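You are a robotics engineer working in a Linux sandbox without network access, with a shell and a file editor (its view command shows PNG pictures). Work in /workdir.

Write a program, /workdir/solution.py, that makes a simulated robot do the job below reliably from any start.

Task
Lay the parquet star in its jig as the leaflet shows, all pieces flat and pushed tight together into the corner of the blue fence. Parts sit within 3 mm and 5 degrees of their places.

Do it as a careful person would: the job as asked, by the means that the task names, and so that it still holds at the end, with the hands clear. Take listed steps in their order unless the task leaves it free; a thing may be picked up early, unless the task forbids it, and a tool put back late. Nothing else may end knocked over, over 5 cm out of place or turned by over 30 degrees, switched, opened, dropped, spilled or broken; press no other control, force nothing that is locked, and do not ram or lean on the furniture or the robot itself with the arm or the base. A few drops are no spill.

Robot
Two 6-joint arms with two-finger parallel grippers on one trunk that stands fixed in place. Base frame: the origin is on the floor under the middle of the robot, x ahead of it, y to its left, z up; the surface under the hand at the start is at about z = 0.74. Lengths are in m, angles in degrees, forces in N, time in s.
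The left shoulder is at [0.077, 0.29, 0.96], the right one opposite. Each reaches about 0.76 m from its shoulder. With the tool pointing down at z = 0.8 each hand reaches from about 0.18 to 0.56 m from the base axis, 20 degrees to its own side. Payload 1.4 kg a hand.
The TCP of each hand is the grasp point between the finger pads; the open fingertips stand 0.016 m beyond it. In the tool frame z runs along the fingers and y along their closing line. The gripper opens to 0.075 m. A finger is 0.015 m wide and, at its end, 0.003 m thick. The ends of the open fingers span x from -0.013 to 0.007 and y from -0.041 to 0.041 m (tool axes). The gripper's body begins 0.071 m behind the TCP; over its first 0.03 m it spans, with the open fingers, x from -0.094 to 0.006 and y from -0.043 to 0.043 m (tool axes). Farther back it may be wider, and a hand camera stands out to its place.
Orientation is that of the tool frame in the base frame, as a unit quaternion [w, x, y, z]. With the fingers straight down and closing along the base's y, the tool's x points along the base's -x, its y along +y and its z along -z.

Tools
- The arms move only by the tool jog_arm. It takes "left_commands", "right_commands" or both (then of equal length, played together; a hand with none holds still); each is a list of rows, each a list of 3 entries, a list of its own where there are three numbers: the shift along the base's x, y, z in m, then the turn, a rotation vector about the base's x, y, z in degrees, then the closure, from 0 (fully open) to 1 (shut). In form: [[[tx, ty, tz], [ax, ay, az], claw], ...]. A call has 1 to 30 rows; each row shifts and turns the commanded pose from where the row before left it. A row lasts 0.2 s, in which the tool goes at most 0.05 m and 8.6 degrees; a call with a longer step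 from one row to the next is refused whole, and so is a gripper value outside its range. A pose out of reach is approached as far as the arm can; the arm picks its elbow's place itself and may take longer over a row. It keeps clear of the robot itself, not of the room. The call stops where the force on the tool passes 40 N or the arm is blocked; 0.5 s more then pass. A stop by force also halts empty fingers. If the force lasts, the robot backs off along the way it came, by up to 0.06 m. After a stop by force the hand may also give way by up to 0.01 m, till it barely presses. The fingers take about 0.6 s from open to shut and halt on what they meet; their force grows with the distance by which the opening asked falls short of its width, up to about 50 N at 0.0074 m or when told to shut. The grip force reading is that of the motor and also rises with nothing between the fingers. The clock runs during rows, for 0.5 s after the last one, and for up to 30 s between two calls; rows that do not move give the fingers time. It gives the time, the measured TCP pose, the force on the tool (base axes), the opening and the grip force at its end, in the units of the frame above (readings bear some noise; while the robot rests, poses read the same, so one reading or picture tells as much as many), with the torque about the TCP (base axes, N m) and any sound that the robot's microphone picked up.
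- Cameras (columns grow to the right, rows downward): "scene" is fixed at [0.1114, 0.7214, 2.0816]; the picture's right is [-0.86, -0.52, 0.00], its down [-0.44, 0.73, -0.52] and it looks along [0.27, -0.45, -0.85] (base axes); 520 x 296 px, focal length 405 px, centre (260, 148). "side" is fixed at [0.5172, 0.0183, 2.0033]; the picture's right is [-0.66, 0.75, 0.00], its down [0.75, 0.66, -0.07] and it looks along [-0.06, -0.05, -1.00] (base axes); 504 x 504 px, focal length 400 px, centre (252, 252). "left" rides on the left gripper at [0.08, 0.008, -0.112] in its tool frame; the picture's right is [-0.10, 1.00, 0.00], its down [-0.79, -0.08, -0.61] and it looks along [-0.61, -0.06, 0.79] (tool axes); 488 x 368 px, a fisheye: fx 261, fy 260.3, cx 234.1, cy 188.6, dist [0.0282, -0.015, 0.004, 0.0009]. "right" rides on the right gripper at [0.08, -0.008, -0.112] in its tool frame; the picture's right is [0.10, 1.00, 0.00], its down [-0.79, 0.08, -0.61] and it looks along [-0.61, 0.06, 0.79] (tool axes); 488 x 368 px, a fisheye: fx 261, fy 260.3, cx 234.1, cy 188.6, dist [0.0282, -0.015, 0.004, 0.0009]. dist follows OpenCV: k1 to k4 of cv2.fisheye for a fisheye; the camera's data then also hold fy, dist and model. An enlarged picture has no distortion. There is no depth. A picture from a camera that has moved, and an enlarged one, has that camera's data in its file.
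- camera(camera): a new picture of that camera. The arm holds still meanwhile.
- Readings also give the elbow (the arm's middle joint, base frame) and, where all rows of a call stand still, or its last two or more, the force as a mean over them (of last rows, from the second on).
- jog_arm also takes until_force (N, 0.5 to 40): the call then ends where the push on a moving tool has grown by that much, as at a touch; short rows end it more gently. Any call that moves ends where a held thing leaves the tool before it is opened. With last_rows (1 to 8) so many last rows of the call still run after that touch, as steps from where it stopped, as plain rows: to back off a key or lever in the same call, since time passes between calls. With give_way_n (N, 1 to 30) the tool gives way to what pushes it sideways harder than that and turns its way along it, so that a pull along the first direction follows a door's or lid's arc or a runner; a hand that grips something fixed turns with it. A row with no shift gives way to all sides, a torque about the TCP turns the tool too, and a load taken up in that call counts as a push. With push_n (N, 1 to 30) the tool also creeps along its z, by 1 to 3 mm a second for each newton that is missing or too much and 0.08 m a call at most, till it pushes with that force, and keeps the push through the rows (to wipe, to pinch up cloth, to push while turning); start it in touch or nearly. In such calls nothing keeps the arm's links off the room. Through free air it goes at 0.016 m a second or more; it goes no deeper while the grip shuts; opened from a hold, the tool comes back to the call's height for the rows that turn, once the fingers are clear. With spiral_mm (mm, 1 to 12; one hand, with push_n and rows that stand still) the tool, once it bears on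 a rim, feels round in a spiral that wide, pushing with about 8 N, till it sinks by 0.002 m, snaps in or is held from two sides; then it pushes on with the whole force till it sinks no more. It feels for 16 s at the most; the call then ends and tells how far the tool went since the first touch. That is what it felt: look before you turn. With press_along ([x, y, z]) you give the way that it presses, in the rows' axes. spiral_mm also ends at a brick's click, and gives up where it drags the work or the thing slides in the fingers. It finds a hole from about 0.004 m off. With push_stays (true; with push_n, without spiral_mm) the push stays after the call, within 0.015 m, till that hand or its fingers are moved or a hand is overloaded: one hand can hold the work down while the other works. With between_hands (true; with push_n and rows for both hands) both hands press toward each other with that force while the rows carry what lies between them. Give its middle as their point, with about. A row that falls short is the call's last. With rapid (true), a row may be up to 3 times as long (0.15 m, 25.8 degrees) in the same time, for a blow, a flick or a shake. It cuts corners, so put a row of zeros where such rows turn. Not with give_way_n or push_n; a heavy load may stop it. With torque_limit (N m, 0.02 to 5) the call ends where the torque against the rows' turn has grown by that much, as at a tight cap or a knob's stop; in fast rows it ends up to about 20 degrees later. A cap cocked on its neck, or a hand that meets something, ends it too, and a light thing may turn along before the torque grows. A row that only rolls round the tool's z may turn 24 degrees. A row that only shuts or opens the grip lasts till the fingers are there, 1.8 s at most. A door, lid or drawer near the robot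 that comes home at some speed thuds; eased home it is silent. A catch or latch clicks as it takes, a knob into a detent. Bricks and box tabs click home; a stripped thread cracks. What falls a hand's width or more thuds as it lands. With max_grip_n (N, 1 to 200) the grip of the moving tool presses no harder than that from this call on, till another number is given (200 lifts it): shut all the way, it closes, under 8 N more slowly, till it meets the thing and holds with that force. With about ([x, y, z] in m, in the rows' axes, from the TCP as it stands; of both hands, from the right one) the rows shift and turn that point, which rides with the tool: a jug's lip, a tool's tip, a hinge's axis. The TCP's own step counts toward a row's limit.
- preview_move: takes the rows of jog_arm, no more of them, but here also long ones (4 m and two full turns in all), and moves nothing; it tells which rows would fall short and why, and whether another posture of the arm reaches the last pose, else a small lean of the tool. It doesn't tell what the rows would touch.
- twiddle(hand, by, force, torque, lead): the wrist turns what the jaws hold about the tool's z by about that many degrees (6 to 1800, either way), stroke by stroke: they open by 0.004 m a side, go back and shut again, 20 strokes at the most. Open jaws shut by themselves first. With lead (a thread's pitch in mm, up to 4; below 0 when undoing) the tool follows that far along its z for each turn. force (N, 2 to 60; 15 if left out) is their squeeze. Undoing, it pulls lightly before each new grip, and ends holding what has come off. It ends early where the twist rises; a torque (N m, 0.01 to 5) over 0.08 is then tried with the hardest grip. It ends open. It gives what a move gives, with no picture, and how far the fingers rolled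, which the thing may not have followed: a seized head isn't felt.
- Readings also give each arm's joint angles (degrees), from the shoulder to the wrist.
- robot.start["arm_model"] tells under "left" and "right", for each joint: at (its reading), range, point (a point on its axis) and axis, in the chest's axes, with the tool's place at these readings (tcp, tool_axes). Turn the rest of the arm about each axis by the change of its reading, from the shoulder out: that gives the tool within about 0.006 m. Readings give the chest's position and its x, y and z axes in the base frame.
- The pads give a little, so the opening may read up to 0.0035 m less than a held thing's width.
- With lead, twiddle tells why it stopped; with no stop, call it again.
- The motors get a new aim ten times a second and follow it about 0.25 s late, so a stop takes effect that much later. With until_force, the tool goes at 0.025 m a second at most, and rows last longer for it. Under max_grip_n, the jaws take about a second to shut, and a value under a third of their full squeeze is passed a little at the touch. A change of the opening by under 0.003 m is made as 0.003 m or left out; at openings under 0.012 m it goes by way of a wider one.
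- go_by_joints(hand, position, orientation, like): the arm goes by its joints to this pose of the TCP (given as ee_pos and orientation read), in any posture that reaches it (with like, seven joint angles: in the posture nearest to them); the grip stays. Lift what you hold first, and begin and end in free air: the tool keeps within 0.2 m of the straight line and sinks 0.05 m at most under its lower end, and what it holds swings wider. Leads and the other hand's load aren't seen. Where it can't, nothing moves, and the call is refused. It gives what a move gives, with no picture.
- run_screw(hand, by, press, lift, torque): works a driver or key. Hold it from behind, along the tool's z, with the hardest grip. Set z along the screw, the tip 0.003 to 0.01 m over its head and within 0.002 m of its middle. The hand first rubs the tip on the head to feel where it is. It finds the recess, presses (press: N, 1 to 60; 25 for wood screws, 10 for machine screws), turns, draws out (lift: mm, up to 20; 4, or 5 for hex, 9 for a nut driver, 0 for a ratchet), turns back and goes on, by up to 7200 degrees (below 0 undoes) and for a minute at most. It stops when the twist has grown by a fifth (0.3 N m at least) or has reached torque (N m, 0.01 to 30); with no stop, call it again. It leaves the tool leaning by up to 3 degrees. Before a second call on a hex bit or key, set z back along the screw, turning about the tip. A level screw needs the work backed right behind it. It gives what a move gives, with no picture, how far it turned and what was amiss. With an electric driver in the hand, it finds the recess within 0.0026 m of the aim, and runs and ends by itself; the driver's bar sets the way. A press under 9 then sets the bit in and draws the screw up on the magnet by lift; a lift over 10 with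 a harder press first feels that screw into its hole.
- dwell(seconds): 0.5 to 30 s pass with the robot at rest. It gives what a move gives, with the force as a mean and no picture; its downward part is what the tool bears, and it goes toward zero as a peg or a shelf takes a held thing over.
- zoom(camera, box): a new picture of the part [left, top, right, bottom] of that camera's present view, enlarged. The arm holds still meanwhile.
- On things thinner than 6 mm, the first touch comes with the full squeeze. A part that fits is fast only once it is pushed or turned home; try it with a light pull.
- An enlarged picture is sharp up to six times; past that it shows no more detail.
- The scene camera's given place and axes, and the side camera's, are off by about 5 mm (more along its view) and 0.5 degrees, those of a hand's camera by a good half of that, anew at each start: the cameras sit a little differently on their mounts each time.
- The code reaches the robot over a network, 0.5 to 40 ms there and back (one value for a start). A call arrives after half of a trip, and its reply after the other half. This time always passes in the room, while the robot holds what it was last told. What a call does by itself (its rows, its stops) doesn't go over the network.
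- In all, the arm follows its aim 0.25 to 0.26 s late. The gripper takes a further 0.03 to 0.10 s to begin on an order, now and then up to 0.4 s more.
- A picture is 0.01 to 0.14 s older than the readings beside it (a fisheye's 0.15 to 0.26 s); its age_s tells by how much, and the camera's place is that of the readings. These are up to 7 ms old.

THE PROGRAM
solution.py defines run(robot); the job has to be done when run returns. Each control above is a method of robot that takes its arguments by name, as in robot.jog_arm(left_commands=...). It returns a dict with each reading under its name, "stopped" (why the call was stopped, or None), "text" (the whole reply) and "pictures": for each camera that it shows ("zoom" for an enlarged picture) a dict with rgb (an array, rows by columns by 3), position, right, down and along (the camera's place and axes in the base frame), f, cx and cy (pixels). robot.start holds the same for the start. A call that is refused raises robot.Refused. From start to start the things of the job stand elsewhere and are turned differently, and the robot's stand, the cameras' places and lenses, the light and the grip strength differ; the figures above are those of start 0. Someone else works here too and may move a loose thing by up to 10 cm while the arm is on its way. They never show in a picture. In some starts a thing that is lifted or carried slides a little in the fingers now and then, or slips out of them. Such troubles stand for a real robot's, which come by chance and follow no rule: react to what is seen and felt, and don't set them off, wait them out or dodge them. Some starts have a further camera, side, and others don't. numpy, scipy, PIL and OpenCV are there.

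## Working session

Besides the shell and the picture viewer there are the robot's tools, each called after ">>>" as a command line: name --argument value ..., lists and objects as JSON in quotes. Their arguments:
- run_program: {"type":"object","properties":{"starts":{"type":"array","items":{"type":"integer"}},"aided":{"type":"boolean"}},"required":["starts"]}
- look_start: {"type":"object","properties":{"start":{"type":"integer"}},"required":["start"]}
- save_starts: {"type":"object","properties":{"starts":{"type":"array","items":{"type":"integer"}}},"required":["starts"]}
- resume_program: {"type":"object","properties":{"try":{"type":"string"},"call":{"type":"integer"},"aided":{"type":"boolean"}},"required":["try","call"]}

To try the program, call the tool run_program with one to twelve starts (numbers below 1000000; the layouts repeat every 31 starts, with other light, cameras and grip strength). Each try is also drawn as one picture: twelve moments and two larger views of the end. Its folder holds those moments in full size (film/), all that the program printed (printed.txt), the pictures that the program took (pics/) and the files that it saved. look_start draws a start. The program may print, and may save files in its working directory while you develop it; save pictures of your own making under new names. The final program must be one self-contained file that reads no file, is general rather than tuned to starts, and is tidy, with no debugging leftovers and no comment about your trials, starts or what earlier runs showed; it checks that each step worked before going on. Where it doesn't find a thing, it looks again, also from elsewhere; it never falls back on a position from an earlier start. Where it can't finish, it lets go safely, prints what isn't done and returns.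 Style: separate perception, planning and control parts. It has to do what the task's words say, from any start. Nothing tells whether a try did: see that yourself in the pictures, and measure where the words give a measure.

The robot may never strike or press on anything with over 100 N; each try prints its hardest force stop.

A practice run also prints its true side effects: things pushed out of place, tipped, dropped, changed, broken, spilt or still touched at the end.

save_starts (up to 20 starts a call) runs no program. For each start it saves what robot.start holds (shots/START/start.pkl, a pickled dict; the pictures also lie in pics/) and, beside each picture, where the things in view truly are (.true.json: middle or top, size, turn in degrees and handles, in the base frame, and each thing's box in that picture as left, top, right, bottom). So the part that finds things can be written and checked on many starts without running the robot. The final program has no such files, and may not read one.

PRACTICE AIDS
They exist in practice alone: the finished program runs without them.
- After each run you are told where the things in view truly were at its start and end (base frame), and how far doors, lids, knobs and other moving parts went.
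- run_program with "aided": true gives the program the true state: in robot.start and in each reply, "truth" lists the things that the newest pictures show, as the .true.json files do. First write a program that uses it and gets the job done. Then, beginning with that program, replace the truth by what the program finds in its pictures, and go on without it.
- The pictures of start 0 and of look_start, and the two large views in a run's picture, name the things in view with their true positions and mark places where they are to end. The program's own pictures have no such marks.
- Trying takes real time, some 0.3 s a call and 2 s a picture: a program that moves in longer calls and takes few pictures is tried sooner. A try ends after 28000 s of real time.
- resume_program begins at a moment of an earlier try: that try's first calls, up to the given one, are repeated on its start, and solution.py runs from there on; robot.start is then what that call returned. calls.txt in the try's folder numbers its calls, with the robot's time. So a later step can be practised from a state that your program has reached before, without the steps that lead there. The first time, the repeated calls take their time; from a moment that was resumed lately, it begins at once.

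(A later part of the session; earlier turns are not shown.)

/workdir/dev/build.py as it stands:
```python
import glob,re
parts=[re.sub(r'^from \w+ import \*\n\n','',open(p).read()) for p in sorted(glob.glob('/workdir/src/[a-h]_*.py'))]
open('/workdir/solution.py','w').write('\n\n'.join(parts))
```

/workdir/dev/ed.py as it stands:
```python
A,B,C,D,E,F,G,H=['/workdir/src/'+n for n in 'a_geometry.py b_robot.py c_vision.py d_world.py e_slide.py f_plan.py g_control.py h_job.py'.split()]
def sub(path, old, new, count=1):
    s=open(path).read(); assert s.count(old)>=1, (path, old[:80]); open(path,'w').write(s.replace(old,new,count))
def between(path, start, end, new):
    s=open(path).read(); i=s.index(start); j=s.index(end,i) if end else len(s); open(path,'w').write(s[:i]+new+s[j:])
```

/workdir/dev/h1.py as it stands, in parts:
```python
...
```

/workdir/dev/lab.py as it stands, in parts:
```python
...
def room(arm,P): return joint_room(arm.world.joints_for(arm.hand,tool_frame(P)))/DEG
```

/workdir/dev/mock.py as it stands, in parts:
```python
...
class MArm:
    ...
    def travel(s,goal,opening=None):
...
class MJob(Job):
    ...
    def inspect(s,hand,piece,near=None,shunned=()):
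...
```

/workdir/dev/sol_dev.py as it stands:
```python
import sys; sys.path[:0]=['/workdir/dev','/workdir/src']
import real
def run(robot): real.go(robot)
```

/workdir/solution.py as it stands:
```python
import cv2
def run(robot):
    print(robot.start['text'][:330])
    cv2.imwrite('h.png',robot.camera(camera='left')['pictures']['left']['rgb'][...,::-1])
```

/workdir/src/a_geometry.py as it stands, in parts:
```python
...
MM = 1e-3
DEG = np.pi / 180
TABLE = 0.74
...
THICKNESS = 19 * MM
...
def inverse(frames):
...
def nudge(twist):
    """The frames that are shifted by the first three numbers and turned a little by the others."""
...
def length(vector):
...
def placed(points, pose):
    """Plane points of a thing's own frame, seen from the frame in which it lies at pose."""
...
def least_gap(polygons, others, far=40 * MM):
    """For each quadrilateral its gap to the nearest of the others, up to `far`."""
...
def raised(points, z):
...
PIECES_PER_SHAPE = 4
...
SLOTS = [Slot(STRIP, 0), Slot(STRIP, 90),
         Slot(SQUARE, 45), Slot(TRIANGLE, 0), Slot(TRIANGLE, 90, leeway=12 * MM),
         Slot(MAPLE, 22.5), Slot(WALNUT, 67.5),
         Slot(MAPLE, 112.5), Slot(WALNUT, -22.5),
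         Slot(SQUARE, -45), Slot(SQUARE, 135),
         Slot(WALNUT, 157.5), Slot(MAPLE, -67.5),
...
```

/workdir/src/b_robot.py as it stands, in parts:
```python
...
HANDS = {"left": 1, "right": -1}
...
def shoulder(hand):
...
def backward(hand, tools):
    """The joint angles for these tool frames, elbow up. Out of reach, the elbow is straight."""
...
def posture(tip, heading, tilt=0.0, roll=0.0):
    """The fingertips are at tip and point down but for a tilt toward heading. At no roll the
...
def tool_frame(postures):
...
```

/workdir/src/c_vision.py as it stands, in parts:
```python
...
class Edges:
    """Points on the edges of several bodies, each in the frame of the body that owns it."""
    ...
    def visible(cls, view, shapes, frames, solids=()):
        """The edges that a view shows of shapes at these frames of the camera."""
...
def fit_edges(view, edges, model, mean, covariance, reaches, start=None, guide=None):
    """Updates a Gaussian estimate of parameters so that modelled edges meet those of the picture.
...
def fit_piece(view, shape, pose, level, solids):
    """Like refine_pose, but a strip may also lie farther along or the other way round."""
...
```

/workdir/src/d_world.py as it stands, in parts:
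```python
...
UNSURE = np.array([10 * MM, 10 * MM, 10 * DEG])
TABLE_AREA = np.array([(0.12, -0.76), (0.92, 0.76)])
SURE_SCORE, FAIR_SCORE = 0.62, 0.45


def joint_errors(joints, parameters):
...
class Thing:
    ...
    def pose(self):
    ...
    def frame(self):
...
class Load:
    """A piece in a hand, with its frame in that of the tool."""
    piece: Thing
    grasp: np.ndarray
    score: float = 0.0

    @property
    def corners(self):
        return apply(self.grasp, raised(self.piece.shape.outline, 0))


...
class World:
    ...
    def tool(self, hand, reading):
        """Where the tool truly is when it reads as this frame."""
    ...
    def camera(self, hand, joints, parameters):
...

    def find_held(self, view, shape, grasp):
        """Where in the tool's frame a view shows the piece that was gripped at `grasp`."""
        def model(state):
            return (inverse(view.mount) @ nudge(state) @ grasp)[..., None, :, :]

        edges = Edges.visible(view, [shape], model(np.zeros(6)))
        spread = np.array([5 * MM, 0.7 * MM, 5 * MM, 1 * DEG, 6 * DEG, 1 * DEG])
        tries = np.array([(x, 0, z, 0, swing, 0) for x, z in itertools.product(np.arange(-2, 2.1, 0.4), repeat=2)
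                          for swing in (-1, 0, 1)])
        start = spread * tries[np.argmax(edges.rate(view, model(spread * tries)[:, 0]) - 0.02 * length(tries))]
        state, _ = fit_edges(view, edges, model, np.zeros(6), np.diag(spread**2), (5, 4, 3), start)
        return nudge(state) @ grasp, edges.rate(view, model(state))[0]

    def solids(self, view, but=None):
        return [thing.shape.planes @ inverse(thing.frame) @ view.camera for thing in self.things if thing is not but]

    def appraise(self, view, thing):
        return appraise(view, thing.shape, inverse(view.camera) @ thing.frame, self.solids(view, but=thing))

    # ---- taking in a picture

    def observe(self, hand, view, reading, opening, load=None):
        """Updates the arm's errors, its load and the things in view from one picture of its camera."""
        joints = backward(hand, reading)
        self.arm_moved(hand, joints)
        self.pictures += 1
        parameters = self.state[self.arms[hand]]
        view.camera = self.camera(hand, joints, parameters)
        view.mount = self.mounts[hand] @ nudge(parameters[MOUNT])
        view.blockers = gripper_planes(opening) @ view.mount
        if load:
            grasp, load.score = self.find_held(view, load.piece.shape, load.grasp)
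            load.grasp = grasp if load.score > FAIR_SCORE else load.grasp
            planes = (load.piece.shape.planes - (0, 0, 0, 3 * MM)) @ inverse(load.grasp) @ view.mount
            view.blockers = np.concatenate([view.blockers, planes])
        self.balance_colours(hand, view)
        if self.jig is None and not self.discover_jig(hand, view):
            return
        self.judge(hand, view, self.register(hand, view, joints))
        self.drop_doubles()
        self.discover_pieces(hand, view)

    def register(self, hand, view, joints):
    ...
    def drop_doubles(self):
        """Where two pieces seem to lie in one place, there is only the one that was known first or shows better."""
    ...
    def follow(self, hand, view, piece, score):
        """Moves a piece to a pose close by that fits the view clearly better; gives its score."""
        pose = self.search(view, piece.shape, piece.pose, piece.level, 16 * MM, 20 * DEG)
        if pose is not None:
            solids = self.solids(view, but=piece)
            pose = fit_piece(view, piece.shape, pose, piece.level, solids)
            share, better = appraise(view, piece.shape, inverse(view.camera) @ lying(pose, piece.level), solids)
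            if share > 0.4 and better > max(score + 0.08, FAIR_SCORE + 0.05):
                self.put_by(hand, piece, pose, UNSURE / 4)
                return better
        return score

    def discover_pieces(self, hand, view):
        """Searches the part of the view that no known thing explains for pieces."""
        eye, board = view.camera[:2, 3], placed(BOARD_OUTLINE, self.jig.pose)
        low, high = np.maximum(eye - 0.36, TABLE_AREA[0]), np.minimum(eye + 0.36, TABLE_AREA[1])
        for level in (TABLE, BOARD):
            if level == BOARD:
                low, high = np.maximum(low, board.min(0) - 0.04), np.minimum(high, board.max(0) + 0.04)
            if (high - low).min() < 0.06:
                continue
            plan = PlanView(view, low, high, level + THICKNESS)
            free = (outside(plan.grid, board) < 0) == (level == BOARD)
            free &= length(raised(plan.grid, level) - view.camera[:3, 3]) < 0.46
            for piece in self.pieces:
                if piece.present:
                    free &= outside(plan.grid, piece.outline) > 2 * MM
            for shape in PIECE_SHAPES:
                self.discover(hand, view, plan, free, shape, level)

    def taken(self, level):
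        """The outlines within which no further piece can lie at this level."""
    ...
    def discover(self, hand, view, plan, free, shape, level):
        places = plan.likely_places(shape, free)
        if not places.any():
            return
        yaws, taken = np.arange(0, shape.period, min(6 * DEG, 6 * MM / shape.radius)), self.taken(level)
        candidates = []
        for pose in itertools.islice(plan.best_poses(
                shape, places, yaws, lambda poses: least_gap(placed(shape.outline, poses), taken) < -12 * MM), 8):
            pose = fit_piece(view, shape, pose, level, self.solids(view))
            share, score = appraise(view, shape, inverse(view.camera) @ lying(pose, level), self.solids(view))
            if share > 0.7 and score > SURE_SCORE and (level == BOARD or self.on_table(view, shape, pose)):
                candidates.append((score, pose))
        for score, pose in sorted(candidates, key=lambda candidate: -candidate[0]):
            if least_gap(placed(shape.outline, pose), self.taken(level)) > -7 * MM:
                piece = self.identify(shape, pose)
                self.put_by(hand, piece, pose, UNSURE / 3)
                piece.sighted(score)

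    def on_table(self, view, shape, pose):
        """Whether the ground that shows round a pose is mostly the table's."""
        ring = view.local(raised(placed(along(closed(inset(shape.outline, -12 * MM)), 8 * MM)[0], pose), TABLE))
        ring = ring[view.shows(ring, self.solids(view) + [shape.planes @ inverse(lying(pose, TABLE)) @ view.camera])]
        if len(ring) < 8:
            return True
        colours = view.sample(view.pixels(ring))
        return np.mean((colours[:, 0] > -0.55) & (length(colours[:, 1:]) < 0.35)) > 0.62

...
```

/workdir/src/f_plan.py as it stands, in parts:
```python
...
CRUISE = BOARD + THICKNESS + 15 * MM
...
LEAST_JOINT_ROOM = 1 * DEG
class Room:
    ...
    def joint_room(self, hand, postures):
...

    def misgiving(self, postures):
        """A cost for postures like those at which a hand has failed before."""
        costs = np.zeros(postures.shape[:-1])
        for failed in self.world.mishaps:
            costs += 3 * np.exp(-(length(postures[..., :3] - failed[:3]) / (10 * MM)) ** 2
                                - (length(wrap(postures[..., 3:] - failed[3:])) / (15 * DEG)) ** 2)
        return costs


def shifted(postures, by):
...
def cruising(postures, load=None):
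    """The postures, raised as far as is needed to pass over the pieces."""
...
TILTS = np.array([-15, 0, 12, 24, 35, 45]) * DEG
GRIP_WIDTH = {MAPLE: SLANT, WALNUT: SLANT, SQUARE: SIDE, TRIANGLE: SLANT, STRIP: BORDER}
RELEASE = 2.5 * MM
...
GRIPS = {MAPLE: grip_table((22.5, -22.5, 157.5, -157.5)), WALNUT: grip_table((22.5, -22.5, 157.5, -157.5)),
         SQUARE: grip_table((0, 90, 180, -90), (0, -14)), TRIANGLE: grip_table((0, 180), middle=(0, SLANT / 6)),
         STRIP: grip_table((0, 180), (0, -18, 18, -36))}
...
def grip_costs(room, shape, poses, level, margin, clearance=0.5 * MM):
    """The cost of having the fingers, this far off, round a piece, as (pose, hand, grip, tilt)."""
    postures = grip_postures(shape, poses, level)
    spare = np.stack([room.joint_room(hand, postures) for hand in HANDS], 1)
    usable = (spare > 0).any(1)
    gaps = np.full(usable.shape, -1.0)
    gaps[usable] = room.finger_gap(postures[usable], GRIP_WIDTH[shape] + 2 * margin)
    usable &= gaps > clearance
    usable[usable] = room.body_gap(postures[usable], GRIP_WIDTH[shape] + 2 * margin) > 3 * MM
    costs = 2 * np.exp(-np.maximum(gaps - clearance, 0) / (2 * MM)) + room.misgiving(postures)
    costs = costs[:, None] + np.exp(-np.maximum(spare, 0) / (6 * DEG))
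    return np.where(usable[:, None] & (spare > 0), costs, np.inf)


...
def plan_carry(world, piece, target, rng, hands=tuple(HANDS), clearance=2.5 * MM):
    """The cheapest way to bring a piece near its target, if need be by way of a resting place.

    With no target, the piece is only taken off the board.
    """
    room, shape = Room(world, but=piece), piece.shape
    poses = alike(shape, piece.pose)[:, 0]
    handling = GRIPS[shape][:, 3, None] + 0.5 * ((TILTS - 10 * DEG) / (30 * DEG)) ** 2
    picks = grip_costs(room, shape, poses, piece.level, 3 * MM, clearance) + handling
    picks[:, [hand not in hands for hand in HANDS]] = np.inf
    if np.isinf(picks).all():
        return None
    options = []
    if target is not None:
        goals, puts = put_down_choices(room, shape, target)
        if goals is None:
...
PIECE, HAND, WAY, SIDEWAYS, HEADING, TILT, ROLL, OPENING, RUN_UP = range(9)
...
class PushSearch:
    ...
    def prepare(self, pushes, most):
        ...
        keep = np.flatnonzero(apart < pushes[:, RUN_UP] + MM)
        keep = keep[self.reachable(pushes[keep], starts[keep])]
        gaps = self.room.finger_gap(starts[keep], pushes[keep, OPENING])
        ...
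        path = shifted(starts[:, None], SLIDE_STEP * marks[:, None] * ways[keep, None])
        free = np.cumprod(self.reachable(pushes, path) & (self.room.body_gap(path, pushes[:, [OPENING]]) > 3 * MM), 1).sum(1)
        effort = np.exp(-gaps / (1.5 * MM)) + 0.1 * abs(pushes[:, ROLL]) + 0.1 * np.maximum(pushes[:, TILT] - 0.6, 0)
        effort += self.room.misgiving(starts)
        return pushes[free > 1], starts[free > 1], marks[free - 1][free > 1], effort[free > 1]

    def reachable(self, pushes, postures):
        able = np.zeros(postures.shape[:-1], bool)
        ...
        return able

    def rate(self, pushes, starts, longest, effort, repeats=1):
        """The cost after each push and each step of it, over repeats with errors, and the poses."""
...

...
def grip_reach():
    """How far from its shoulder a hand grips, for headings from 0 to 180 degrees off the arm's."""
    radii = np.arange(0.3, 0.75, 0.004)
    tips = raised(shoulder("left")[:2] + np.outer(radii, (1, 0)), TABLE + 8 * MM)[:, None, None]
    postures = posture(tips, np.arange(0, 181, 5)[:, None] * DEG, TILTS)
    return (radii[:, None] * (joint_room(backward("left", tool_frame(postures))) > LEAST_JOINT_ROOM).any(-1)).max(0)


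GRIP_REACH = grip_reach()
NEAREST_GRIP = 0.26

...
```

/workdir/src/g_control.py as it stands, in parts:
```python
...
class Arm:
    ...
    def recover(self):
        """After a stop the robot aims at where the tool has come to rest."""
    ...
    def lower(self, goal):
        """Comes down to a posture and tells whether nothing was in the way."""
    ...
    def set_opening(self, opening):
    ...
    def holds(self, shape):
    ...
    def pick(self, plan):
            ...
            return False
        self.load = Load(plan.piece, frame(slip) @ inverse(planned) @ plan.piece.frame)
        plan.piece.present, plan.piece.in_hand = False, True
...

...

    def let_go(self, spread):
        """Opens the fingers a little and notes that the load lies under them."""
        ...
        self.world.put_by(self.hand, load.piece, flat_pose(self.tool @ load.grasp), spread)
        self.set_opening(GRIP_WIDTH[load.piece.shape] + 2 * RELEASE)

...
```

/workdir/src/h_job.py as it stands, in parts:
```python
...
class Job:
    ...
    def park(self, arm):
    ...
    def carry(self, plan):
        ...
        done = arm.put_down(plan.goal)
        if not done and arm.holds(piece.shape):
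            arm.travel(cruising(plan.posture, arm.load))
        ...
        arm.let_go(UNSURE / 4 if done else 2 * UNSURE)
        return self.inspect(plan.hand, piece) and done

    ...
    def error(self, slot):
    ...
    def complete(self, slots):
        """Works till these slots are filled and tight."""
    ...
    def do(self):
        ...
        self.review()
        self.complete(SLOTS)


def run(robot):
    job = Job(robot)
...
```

View /tmp/a.png

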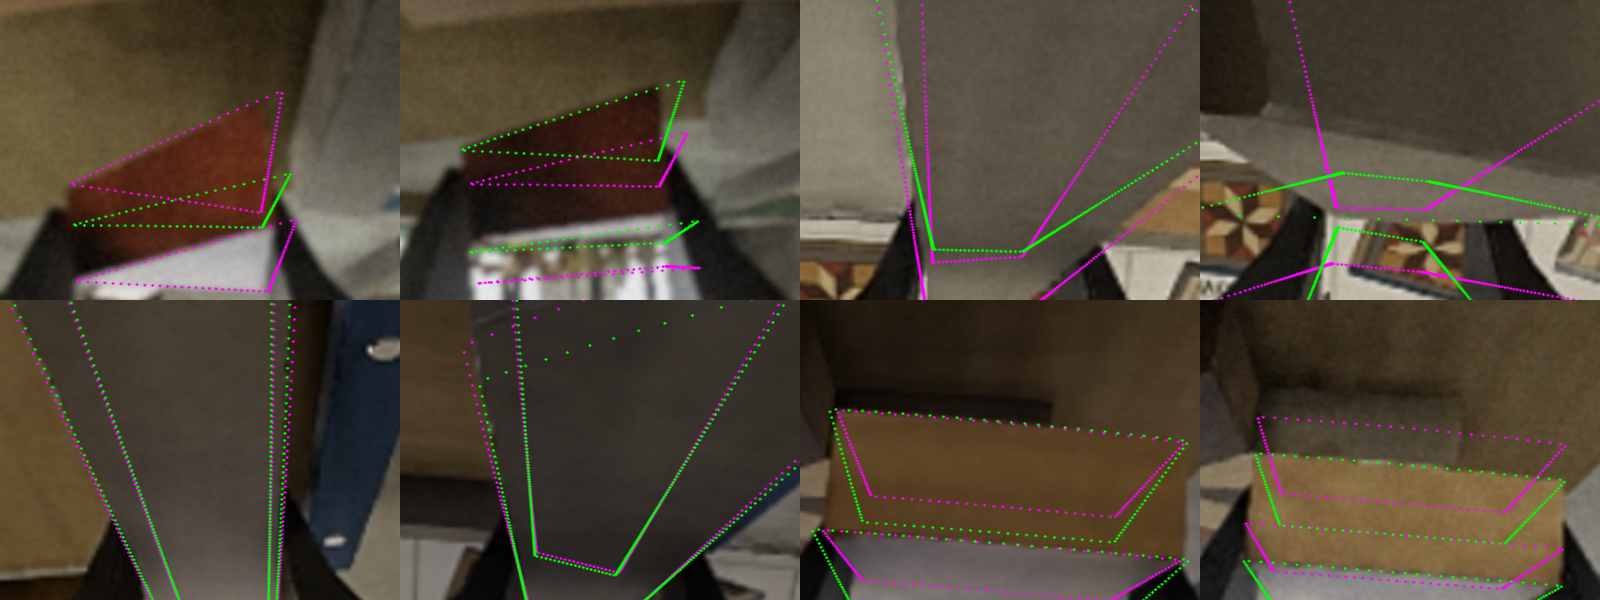

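```bash
cd /workdir/dev; cat > e1.py <<'E'
from ed import *
# 1. reach also at cruising height
sub(F,'''    def misgiving(self, postures):''','''    def working_room(self, hand, postures, level):
        """The joint room at postures on a level and straight above them, where the hand comes from."""
        return np.minimum(self.joint_room(hand, postures), self.joint_room(hand, shifted(postures, (0, 0, CRUISE - level))))

    def misgiving(self, postures):''')
sub(F,"spare = np.stack([room.joint_room(hand, postures) for hand in HANDS], 1)","spare = np.stack([room.working_room(hand, postures, level) for hand in HANDS], 1)")
sub(F,"keep = keep[self.reachable(pushes[keep], starts[keep])]","keep = keep[self.spare(pushes[keep], starts[keep]) > 0]")
sub(F,"free = np.cumprod(self.reachable(pushes, path) & (","free = np.cumprod((self.spare(pushes, path) > 0) & (")
sub(F,"effort += self.room.misgiving(starts)","effort += self.room.misgiving(starts) + 0.3 * np.exp(-self.spare(pushes, starts) / (4 * DEG))")
between(F,"    def reachable(self, pushes, postures):","    def rate(self, pushes",'''    def spare(self, pushes, postures):
        """The joint room that each push's hand has at its postures."""
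        spare = np.zeros(postures.shape[:-1])
        for index, hand in enumerate(HANDS):
            own = pushes[:, HAND] == index
            spare[own] = self.room.working_room(hand, postures[own], self.level)
        return spare

''')
between(F,"    radii = np.arange(0.3, 0.75, 0.004)","GRIP_REACH =",'''    radii = np.arange(0.3, 0.75, 0.004)
    tips = raised(shoulder("left")[:2] + np.outer(radii, (1, 0)), TABLE + 8 * MM)[:, None, None]
    low = posture(tips, np.arange(0, 181, 5)[:, None] * DEG, TILTS)
    spare = joint_room(backward("left", tool_frame(np.stack([low, shifted(low, (0, 0, CRUISE - TABLE))])))).min(0)
    return (radii[:, None] * (spare > LEAST_JOINT_ROOM).any(-1)).max(0)


''')
sub(F,"handling = GRIPS[shape][:, 3, None] + 0.5 * ((TILTS - 10 * DEG) / (30 * DEG)) ** 2","handling = GRIPS[shape][:, 3, None] + TILT_COSTS")
sub(F,"GRIP_WIDTH = {","TILT_COSTS = np.array([0.35, 0.05, 0, 0.1, 0.4, 1.4])\nGRIP_WIDTH = {")
# 2. strips
sub(D,"            pose = fit_piece(view, piece.shape, pose, piece.level, solids)\n            share, better","            fit = fit_piece if piece.level == TABLE or piece.sightings < 5 else refine_pose\n            pose = fit(view, piece.shape, pose, piece.level, solids)\n            share, better")
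sub(G,"        self.set_opening(GRIP_WIDTH[load.piece.shape] + 2 * RELEASE)","        load.piece.sightings = 2\n        self.set_opening(GRIP_WIDTH[load.piece.shape] + 2 * RELEASE)")
# 3. held pieces
between(D,"    def find_held(self","    def solids(self",'''    def find_held(self, view, shape, grasp):
        """Where in the tool's frame a view shows the piece that was gripped at `grasp`, and how well.

        A top that is seen edge-on would borrow the support of other edges, so that counts less.
        """
        def model(state):
            return (inverse(view.mount) @ nudge(state) @ grasp)[..., None, :, :]

        def merit(states):
            frames = model(states)[:, 0]
            eye_heights = inverse(frames)[:, 2, 3] - shape.height
            return edges.rate(view, frames) * np.clip(0.4 + eye_heights / (30 * MM), 0, 1)

        edges = Edges.visible(view, [shape], model(np.zeros(6)))
        if len(edges.points) < 10:
            return grasp, 0.0
        spread = np.array([5 * MM, 0.7 * MM, 5 * MM, 1 * DEG, 6 * DEG, 1 * DEG])
        tries = np.array([(x, 0, z, 0, swing, 0) for x, z in itertools.product(np.arange(-2, 2.1, 0.4), repeat=2)
                          for swing in (-1, 0, 1)])
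        start = spread * tries[np.argmax(merit(spread * tries) - 0.03 * length(tries))]
        state, _ = fit_edges(view, edges, model, np.zeros(6), np.diag(spread**2), (5, 4, 3), start)
        return nudge(state) @ grasp, merit(state[None])[0]

''')
# 4. false discoveries
sub(D,"        self.drop_doubles()\n        self.discover_pieces(hand, view)","        self.drop_doubles()\n        if not load:\n            self.discover_pieces(hand, view)")
sub(D,"            free &= length(raised(plan.grid, level) - view.camera[:3, 3]) < 0.46\n","            sight = view.camera[:3, 3] - raised(plan.grid, level + THICKNESS)\n            free &= length(sight) < np.minimum(0.45, sight[..., 2] / np.sin(LEAST_ELEVATION))\n")
sub(D,"SURE_SCORE, FAIR_SCORE = 0.62, 0.45\n","SURE_SCORE, FAIR_SCORE = 0.62, 0.45\nLEAST_ELEVATION = 24 * DEG\n")
sub(D,"            if least_gap(placed(shape.outline, pose), self.taken(level)) > -7 * MM:","            if least_gap(placed(shape.outline, pose), self.taken(level)) > -7 * MM and self.may_turn_up(shape, pose):")
sub(D,"    def on_table(self",'''    def may_turn_up(self, shape, pose):
        """Whether a piece of this shape is missing, or may have been moved to pose from close by."""
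        kin = [piece for piece in self.pieces if piece.shape is shape and piece.present and piece.sightings > 1]
        return len(kin) < PIECES_PER_SHAPE or any(
            piece.level == TABLE and piece.seen_at < self.pictures and length(piece.pose[:2] - pose[:2]) < 0.13 for piece in kin)

    def on_table(self''')
E
python e1.py; python h1.py
```

```text
029_start86 54 cherry triangle eye [143.36  -1.33  41.99] score 0.76
029_start86 55 cherry triangle eye [146.51  -1.48  17.51] score 0.62
029_start86 143 ash strip eye [-140.83   -8.59   39.46] score 0.81
029_start86 144 ash strip eye [-142.9    -8.35   16.77] score 0.34
029_start85 16 ash strip eye [140.2   -6.3   67.34] score 0.75
029_start82 23 ash strip eye [140.99   6.17  40.41] score 0.82
029_start82 101 oak square eye [-141.6    -6.07   41.15] score 0.87
029_start77 95 oak square eye [ -8.5  156.33  45.67] score 0.88
```

View /tmp/a.png

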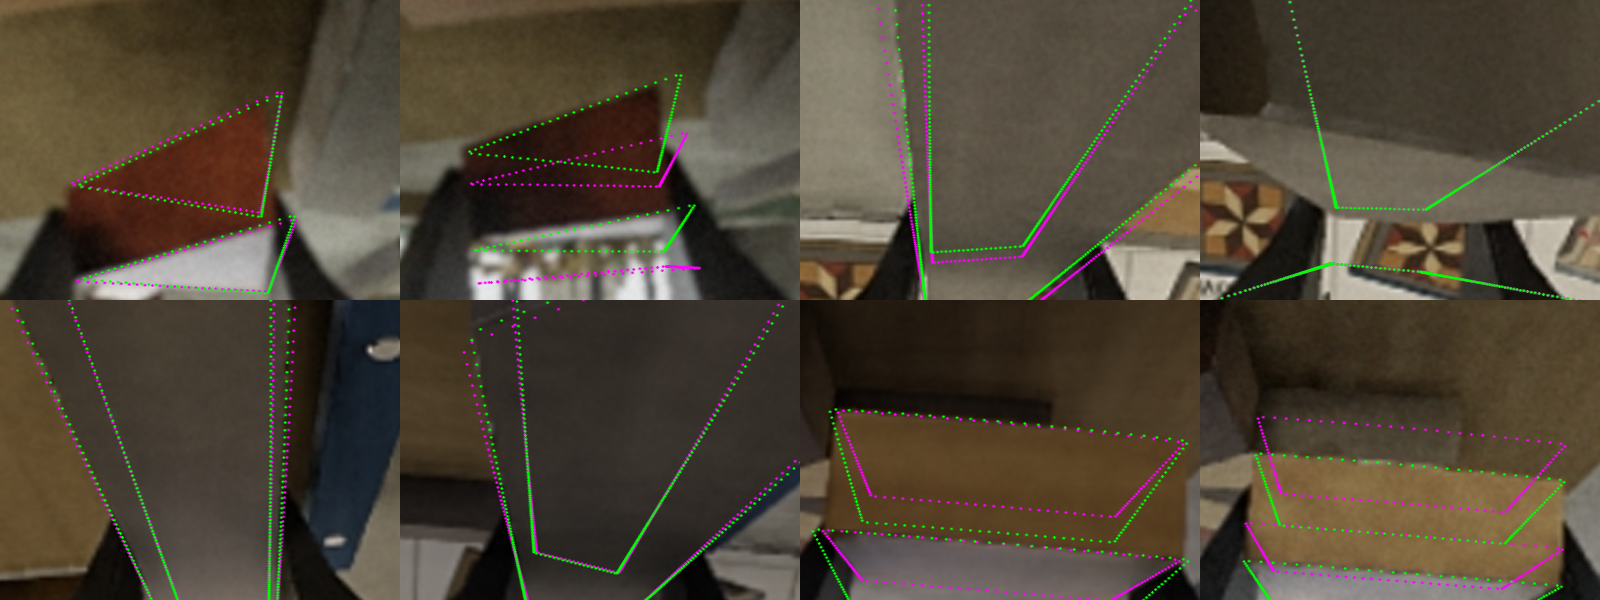

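```bash
cd /workdir/dev; cat > e2.py <<'E'
from ed import *
sub(D,'''    """A piece in a hand, with its frame in that of the tool."""
    piece: Thing
    grasp: np.ndarray
''','''    """A piece in a hand, with its frame in that of the tool and the posture at which it was taken."""
    piece: Thing
    grasp: np.ndarray
    origin: np.ndarray
''')
sub(G,"frame(slip) @ inverse(planned) @ plan.piece.frame)","frame(slip) @ inverse(planned) @ plan.piece.frame, plan.posture)")
sub(G,'''    def let_go(self, spread):''','''    def put_back(self):
        """Returns the load, if it is still there, to where it was taken."""
        if self.holds(self.load.piece.shape):
            self.travel(cruising(self.load.origin, self.load))
            self.lower(self.load.origin)
        self.let_go(2 * UNSURE)

    def let_go(self, spread):''')
between(H,"        if not done and arm.holds(piece.shape):","        return self.inspect(plan.hand, piece) and done",'''        if done:
            arm.let_go(UNSURE / 4)
        else:
            arm.put_back()
''')
between(H,"def run(robot):",None,'''    def undone(self):
        """The pieces that are not in their places, by their numbers in the order of laying."""
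        return [f"{number} ({slot.shape.name})" for number, slot in enumerate(SLOTS, 1)
                if slot not in self.laid or self.error(slot) > 3 * MM]

    def withdraw(self):
        """Puts back what is still held and takes the hands out of the way."""
        self.arm.recover()
        if self.arm.load:
            self.arm.put_back()
        self.park(self.arm)


def run(robot):
    job = Job(robot)
    try:
        job.do()
    except Exception as trouble:
        print(f"Stopped: {trouble}.")
    undone = job.undone()
    print(f"Not in place: pieces {', '.join(undone)}." if undone else "The parquet star is laid.")
    try:
        job.withdraw()
    except robot.Refused as refusal:
        print(f"The hand could not be taken away: {refusal}")
''')
sub(H,"        self.complete(SLOTS)\n\n\n    def undone","        self.complete(SLOTS)\n\n    def undone")
E
python e2.py; python build.py; cd ..; python -c "import solution"; python -m pyflakes solution.py 2>&1 | head; awk 'length>130' solution.py | wc -l; tail -45 solution.py; cd dev; (time python mock.py 2 19) 2>&1 | tail -8
```

```text
python3.13: No module named pyflakes
6
                return
        raise Unfinished(f"piece {len(slots)} of {len(SLOTS)} ({slots[-1].shape.name}) could not be laid")

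    def review(self):
        """Looks over the whole star anew, from several sides."""
        for piece in self.laid.values():
            self.world.loosen(piece, UNSURE / 10)
        for slot in SLOTS:
            self.setbacks[slot] = 0
            if slot.shape is SQUARE:
                piece = self.laid[slot]
                self.inspect("left" if slot.pose[1] > -PANEL / 2 else "right", piece)

    def do(self):
        self.survey()
        for count in range(1, len(SLOTS) + 1):
            self.complete(SLOTS[:count])
        self.review()
        self.complete(SLOTS)

    def undone(self):
        """The pieces that are not in their places, by their numbers in the order of laying."""
        return [f"{number} ({slot.shape.name})" for number, slot in enumerate(SLOTS, 1)
                if slot not in self.laid or self.error(slot) > 3 * MM]

    def withdraw(self):
        """Puts back what is still held and takes the hands out of the way."""
        self.arm.recover()
        if self.arm.load:
            self.arm.put_back()
        self.park(self.arm)


def run(robot):
    job = Job(robot)
    try:
        job.do()
    except Exception as trouble:
        print(f"Stopped: {trouble}.")
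    undone = job.undone()
    print(f"Not in place: pieces {', '.join(undone)}." if undone else "The parquet star is laid.")
    try:
        job.withdraw()
    except robot.Refused as refusal:
        print(f"The hand could not be taken away: {refusal}")
    s.travel(cruising(plan.posture)); s.load=Load(plan.piece,inverse(tool_frame(plan.posture))@plan.piece.frame); plan.piece.present=False; return True
                                             ~~~~^^^^^^^^^^^^^^^^^^^^^^^^^^^^^^^^^^^^^^^^^^^^^^^^^^^^^^^^^^^^^^^
TypeError: Load.__init__() missing 1 required positional argument: 'origin'
 {'look': 1, 'carry': 1} cpu 0 max err 0.0

real	0m1.319s
user	0m1.189s
sys	0m0.128s
```

```bash
cd /workdir/dev; sed -i 's/@plan.piece.frame); plan/@plan.piece.frame,plan.posture); plan/' mock.py; cat mock.py; (time python mock.py 2 19 22) 2>&1 | tail -8
```

```text
# planning-only test: perfect perception, pushes by the slide simulation with errors
import sys; sys.path[:0]=['/workdir/src','/workdir/dev']
from tracing import *
LAY=pickle.load(open('/workdir/dev/layouts.pkl','rb'))
def relax(shapes,poses,walls):
    n=len(shapes); O=np.array([s.outline for s in shapes]+list(walls)); X=np.vstack([poses,np.zeros((len(walls),3))])
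    M=np.array([SQUARE.area/s.area*np.array([1,1,(.78*s.radius)**-2]) for s in shapes]+[[0,0,0]]*len(walls))
    I,J=np.array([(i,j) for i,j in itertools.combinations(range(len(O)),2) if i<n]).T; Q=placed(O,X); k=gap(Q[I],Q[J])<.003; I,J=I[k],J[k]
    for _ in range(150 if len(I) else 0):
        Q=placed(O,X); a,nn,pt,g=contacts(Q[I],Q[J])
        if a.min()>-3e-5: break
        r,e=np.nonzero(g<0); Ji=-np.c_[nn[r],cross(pt[r,e]-X[I[r],:2],nn[r])]; Jj=np.c_[nn[r],cross(pt[r,e]-X[J[r],:2],nn[r])]
        lam=-.45*g[r,e]/((Ji**2*M[I[r]]).sum(1)+(Jj**2*M[J[r]]).sum(1)); np.add.at(X,I[r],M[I[r]]*Ji*lam[:,None]); np.add.at(X,J[r],M[J[r]]*Jj*lam[:,None])
    return X[:n]
class MArm:
    def __init__(s,world,hand,rng): s.world,s.hand,s.rng=world,hand,rng; s.posture=sided(hand,PARKED); s.load=None
    def travel(s,goal,opening=None):
        P=route(s.world,s.hand,cruising(s.posture,s.load),goal,s.load); r=Room(s.world).joint_room(s.hand,P).min()/DEG
        if r<-4: log('   route short',round(r,1),pp(s.posture),pp(goal))
        s.posture=goal; return True
    def look(s):
        s.world.pictures+=1; count('look'); s.world.surprised=False
        for p in s.world.pieces:
            if p.present: p.seen_at=s.world.pictures
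    def pick(s,plan):
        s.travel(cruising(plan.posture)); s.load=Load(plan.piece,inverse(tool_frame(plan.posture))@plan.piece.frame,plan.posture); plan.piece.present=False; return True
    def put_down(s,goal):
        s.pose=compose(s.world.jig.pose,goal); s.travel(cruising(holding(s.load,s.pose,s.world.level_at(s.pose[:2])),s.load)); return True
    def let_go(s,spread): s.world.put(s.load.piece,s.pose+s.rng.normal(0,1,3)*(.0008,.0008,.01),spread); s.load=None
    def drag(s,plan):
        s.travel(cruising(plan.posture)); s.real=dict(plan.outcome); s.posture=shifted(plan.posture,plan.stroke); return True
    def push(s,plan):
        s.travel(cruising(plan.posture)); P=list(plan.outcome); lv=P[0].level
        pr,_=finger_prints(plan.posture[None],np.array([plan.opening]),lv+THICKNESS); n=int(round(length(plan.stroke)/SLIDE_STEP))
        if n:
          H=slide([p.shape for p in P],np.array([p.pose for p in P]),Room(s.world).walls(lv),pr+s.rng.normal(0,.001,2),plan.stroke[None]/length(plan.stroke),n,np.exp(s.rng.normal(0,.3)))
          s.real=dict(zip(P,relax([p.shape for p in P],H[0,-1].copy(),Room(s.world).walls(lv))))
        else: s.real={}
        s.posture=shifted(plan.posture,plan.stroke); s.before={p:p.pose for p in P}; return True
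class MJob(Job):
    def __init__(s,i):
        st=pickle.load(open('/workdir/shots/0/start.pkl','rb')); W=s.world=World(st); s.rng=np.random.default_rng(i); s.laid={}; s.setbacks=Counter()
        s.arms={h:MArm(W,h,s.rng) for h in HANDS}; s.arm=s.arms['right']; J,P=LAY[i]; W.put(W.add(JIG),J)
        W.leaflet.evidence=-length((W.leaflet.places-(.105,-.13,0)))
        for n,p in P:
            sh=SH[[k for k in SH if k.split()[0]==n.split()[0]][0]]
            if sum(q.shape is sh for q in W.pieces)<4 and Room(W).piece_gap(sh,np.array(p)[None],TABLE)[0]>-.003: W.put(W.add(sh),np.array(p))
        for sh in PIECE_SHAPES:
            while sum(q.shape is sh for q in W.pieces)<4:
                p=np.r_[s.rng.uniform(.58,.7),s.rng.choice([-1,1])*s.rng.uniform(.25,.5),np.pi/2+s.rng.normal(0,.15)]
                if Room(W).piece_gap(sh,p[None],TABLE)[0]>.012 and W.level_at(p[:2])==TABLE: W.put(W.add(sh),p)
    def survey(s): s.world.note_area()
    def inspect(s,hand,piece,near=None,shunned=()):
        for p,pose in getattr(s.arm,'real',{}).items(): s.world.state[p.index]=pose
        s.arm.real={}
        return Job.inspect(s,hand,piece,near,shunned)
def picture(job,k=700):
    im=np.full((int(.8*k),int(1.5*k),3),200,np.uint8); f=lambda P:np.int32(np.c_[(.75-P[:,1])*k,(.92-P[:,0])*k]*16)
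    R=Room(job.world)
    for P,c in [(R.board,(190,160,100)),(R.fences[0],(30,60,160)),(R.fences[1],(30,60,160)),(job.world.leaflet.outline(job.world.jig),(255,255,255))]: cv2.fillPoly(im,[f(P)],c,cv2.LINE_AA,4)
    for p in R.pieces:
        cv2.fillPoly(im,[f(p.outline)],{'m':(240,220,170),'w':(80,50,40),'o':(210,140,60),'c':(170,60,40),'a':(120,110,110)}[p.shape.name[0]],cv2.LINE_AA,4)
        cv2.putText(im,nm(p),tuple(f(p.pose[None])[0]//16-(8,-3)),0,.35,(0,0,255),1)
    return im
if __name__=='__main__':
    os.makedirs('/tmp/mock',exist_ok=True)
    for i in map(int,sys.argv[1:]):
        job,res=main(i,MJob,logfile='/tmp/mock/%d.txt'%i); print(i,res,flush=True); cv2.imwrite('/tmp/mock/%d.png'%i,picture(job)[...,::-1])
2 DONE {'look': 98, 'carry': 21, 'push': 36, 'fetch': 8} cpu 74 max err 1.2
19 DONE {'look': 83, 'carry': 21, 'push': 31, 'fetch': 7} cpu 55 max err 1.3
22 DONE {'look': 86, 'carry': 20, 'push': 31, 'fetch': 7} cpu 61 max err 1.0

real	3m9.507s
user	3m8.256s
sys	0m1.146s
```

>>> run_program --starts '[100,101]'

```text
start 100: the program ran to its end; ended at 1796 s after 712 calls; force stops 0; side effects: none; picture: runs/033_start100/film.png
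truly, at the start (base frame, m): maple diamond middle [0.288, 0.146, 0.749], turned -110.0 degrees; walnut diamond middle [0.252, -0.189, 0.749], turned -85.0 degrees; maple diamond middle [0.296, 0.273, 0.749], turned -175.0 degrees; walnut diamond middle [0.369, -0.241, 0.749], turned -87.0 degrees; maple diamond middle [0.274, -0.369, 0.749], turned -155.0 degrees; walnut diamond middle [0.319, 0.387, 0.749], turned 95.0 degrees; maple diamond middle [0.471, -0.346, 0.749], turned -90.0 degrees; walnut diamond middle [0.384, 0.368, 0.749], turned -91.0 degrees; oak square middle [0.394, 0.201, 0.749], turned -90.0 degrees; cherry triangle middle [0.461, 0.286, 0.749], turned -72.0 degrees; ash border strip middle [0.551, 0.31, 0.749], turned -98.0 degrees; oak square middle [0.465, -0.25, 0.749], turned -93.0 degrees; cherry triangle middle [0.36, -0.491, 0.749], turned -169.0 degrees; ash border strip middle [0.546, -0.435, 0.749], turned -87.0 degrees; oak square middle [0.715, 0.265, 0.749], turned -109.0 degrees; cherry triangle middle [0.503, 0.508, 0.749], turned -22.0 degrees
truly, at the end (base frame, m): maple diamond middle [0.452, 0.048, 0.761], turned -67.0 degrees; walnut diamond middle [0.452, -0.045, 0.761], turned -112.0 degrees; maple diamond middle [0.425, -0.018, 0.761], turned 22.0 degrees; walnut diamond middle [0.518, -0.018, 0.761], turned -22.0 degrees; maple diamond middle [0.491, -0.045, 0.761], turned 112.0 degrees; walnut diamond middle [0.425, 0.021, 0.761], turned 158.0 degrees; maple diamond middle [0.518, 0.021, 0.761], turned 22.0 degrees; walnut diamond middle [0.491, 0.048, 0.761], turned -112.0 degrees; oak square middle [0.537, 0.067, 0.761], turned 0.0 degrees; cherry triangle middle [0.397, 0.001, 0.761], turned -90.0 degrees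; ash border strip middle [0.578, 0.001, 0.761], turned 90.0 degrees; oak square middle [0.406, 0.067, 0.761], turned 0.0 degrees; cherry triangle middle [0.545, 0.001, 0.761], turned 90.0 degrees; ash border strip middle [0.471, 0.108, 0.761], turned -180.0 degrees; oak square middle [0.406, -0.065, 0.761], turned -180.0 degrees; cherry triangle middle [0.471, -0.072, 0.761], turned 0.0 degrees
The parquet star is laid.

start 101: the program ran to its end; ended at 1695 s after 672 calls; force stops 0; side effects: none; picture: runs/033_start101/film.png
truly, at the start (base frame, m): maple diamond middle [0.31, 0.099, 0.749], turned -113.0 degrees; walnut diamond middle [0.275, -0.185, 0.749], turned -55.0 degrees; maple diamond middle [0.39, 0.093, 0.749], turned -94.0 degrees; walnut diamond middle [0.326, -0.339, 0.749], turned -156.0 degrees; maple diamond middle [0.27, -0.461, 0.749], turned -58.0 degrees; walnut diamond middle [0.304, 0.226, 0.749], turned -105.0 degrees; maple diamond middle [0.377, -0.454, 0.749], turned -76.0 degrees; walnut diamond middle [0.39, 0.226, 0.749], turned -90.0 degrees; oak square middle [0.464, 0.156, 0.749], turned 76.0 degrees; cherry triangle middle [0.364, 0.359, 0.749], turned -5.0 degrees; ash border strip middle [0.565, 0.155, 0.749], turned -90.0 degrees; oak square middle [0.666, -0.527, 0.749], turned -178.0 degrees; cherry triangle middle [0.699, -0.381, 0.749], turned 167.0 degrees; ash border strip middle [0.471, -0.448, 0.749], turned -88.0 degrees; oak square middle [0.284, -0.03, 0.749], turned 42.0 degrees; cherry triangle middle [0.503, 0.298, 0.749], turned 71.0 degrees
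truly, at the end (base frame, m): maple diamond middle [0.491, -0.195, 0.761], turned 113.0 degrees; walnut diamond middle [0.425, -0.129, 0.761], turned -22.0 degrees; maple diamond middle [0.452, -0.102, 0.761], turned 113.0 degrees; walnut diamond middle [0.518, -0.168, 0.761], turned 158.0 degrees; maple diamond middle [0.425, -0.168, 0.761], turned 23.0 degrees; walnut diamond middle [0.452, -0.195, 0.761], turned -112.0 degrees; maple diamond middle [0.518, -0.129, 0.761], turned 22.0 degrees; walnut diamond middle [0.491, -0.102, 0.761], turned -113.0 degrees; oak square middle [0.406, -0.083, 0.761], turned 0.0 degrees; cherry triangle middle [0.472, -0.222, 0.761], turned 0.0 degrees; ash border strip middle [0.471, -0.042, 0.761], turned -180.0 degrees; oak square middle [0.405, -0.215, 0.761], turned -89.0 degrees; cherry triangle middle [0.471, -0.075, 0.761], turned 180.0 degrees; ash border strip middle [0.578, -0.149, 0.761], turned 90.0 degrees; oak square middle [0.537, -0.214, 0.761], turned 90.0 degrees; cherry triangle middle [0.397, -0.148, 0.761], turned -90.0 degrees
The parquet star is laid.
```

View /workdir/runs/033_start100/film.png

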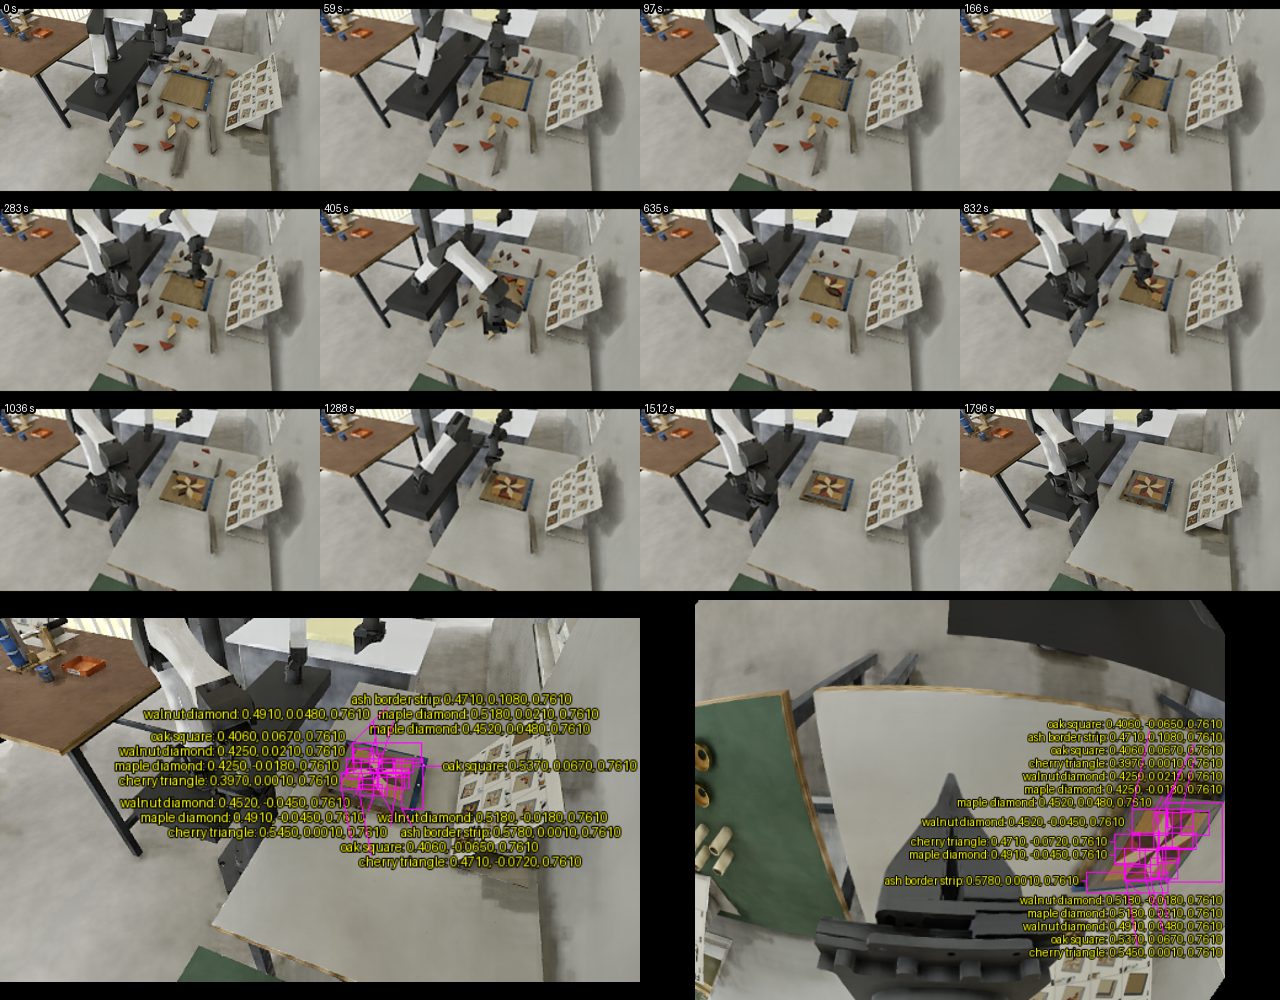

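```bash
cd /workdir; cp solution.py dev/good_v1.py; ls runs/033_start100 runs/033_start100/film; ls runs/033_start100/pics | wc -l
```

```text
runs/033_start100:
calls.txt
film
film.png
pics
printed.txt
solution.py

runs/033_start100/film:
00_0s.png
01_59s.png
02_97s.png
03_166s.png
04_283s.png
05_405s.png
06_635s.png
07_832s.png
08_1036s.png
09_1288s.png
10_1512s.png
11_1796s.png
324
```

```bash
cd /workdir; cp dev/sol_dev.py solution.py
```

```text
(no output)
```

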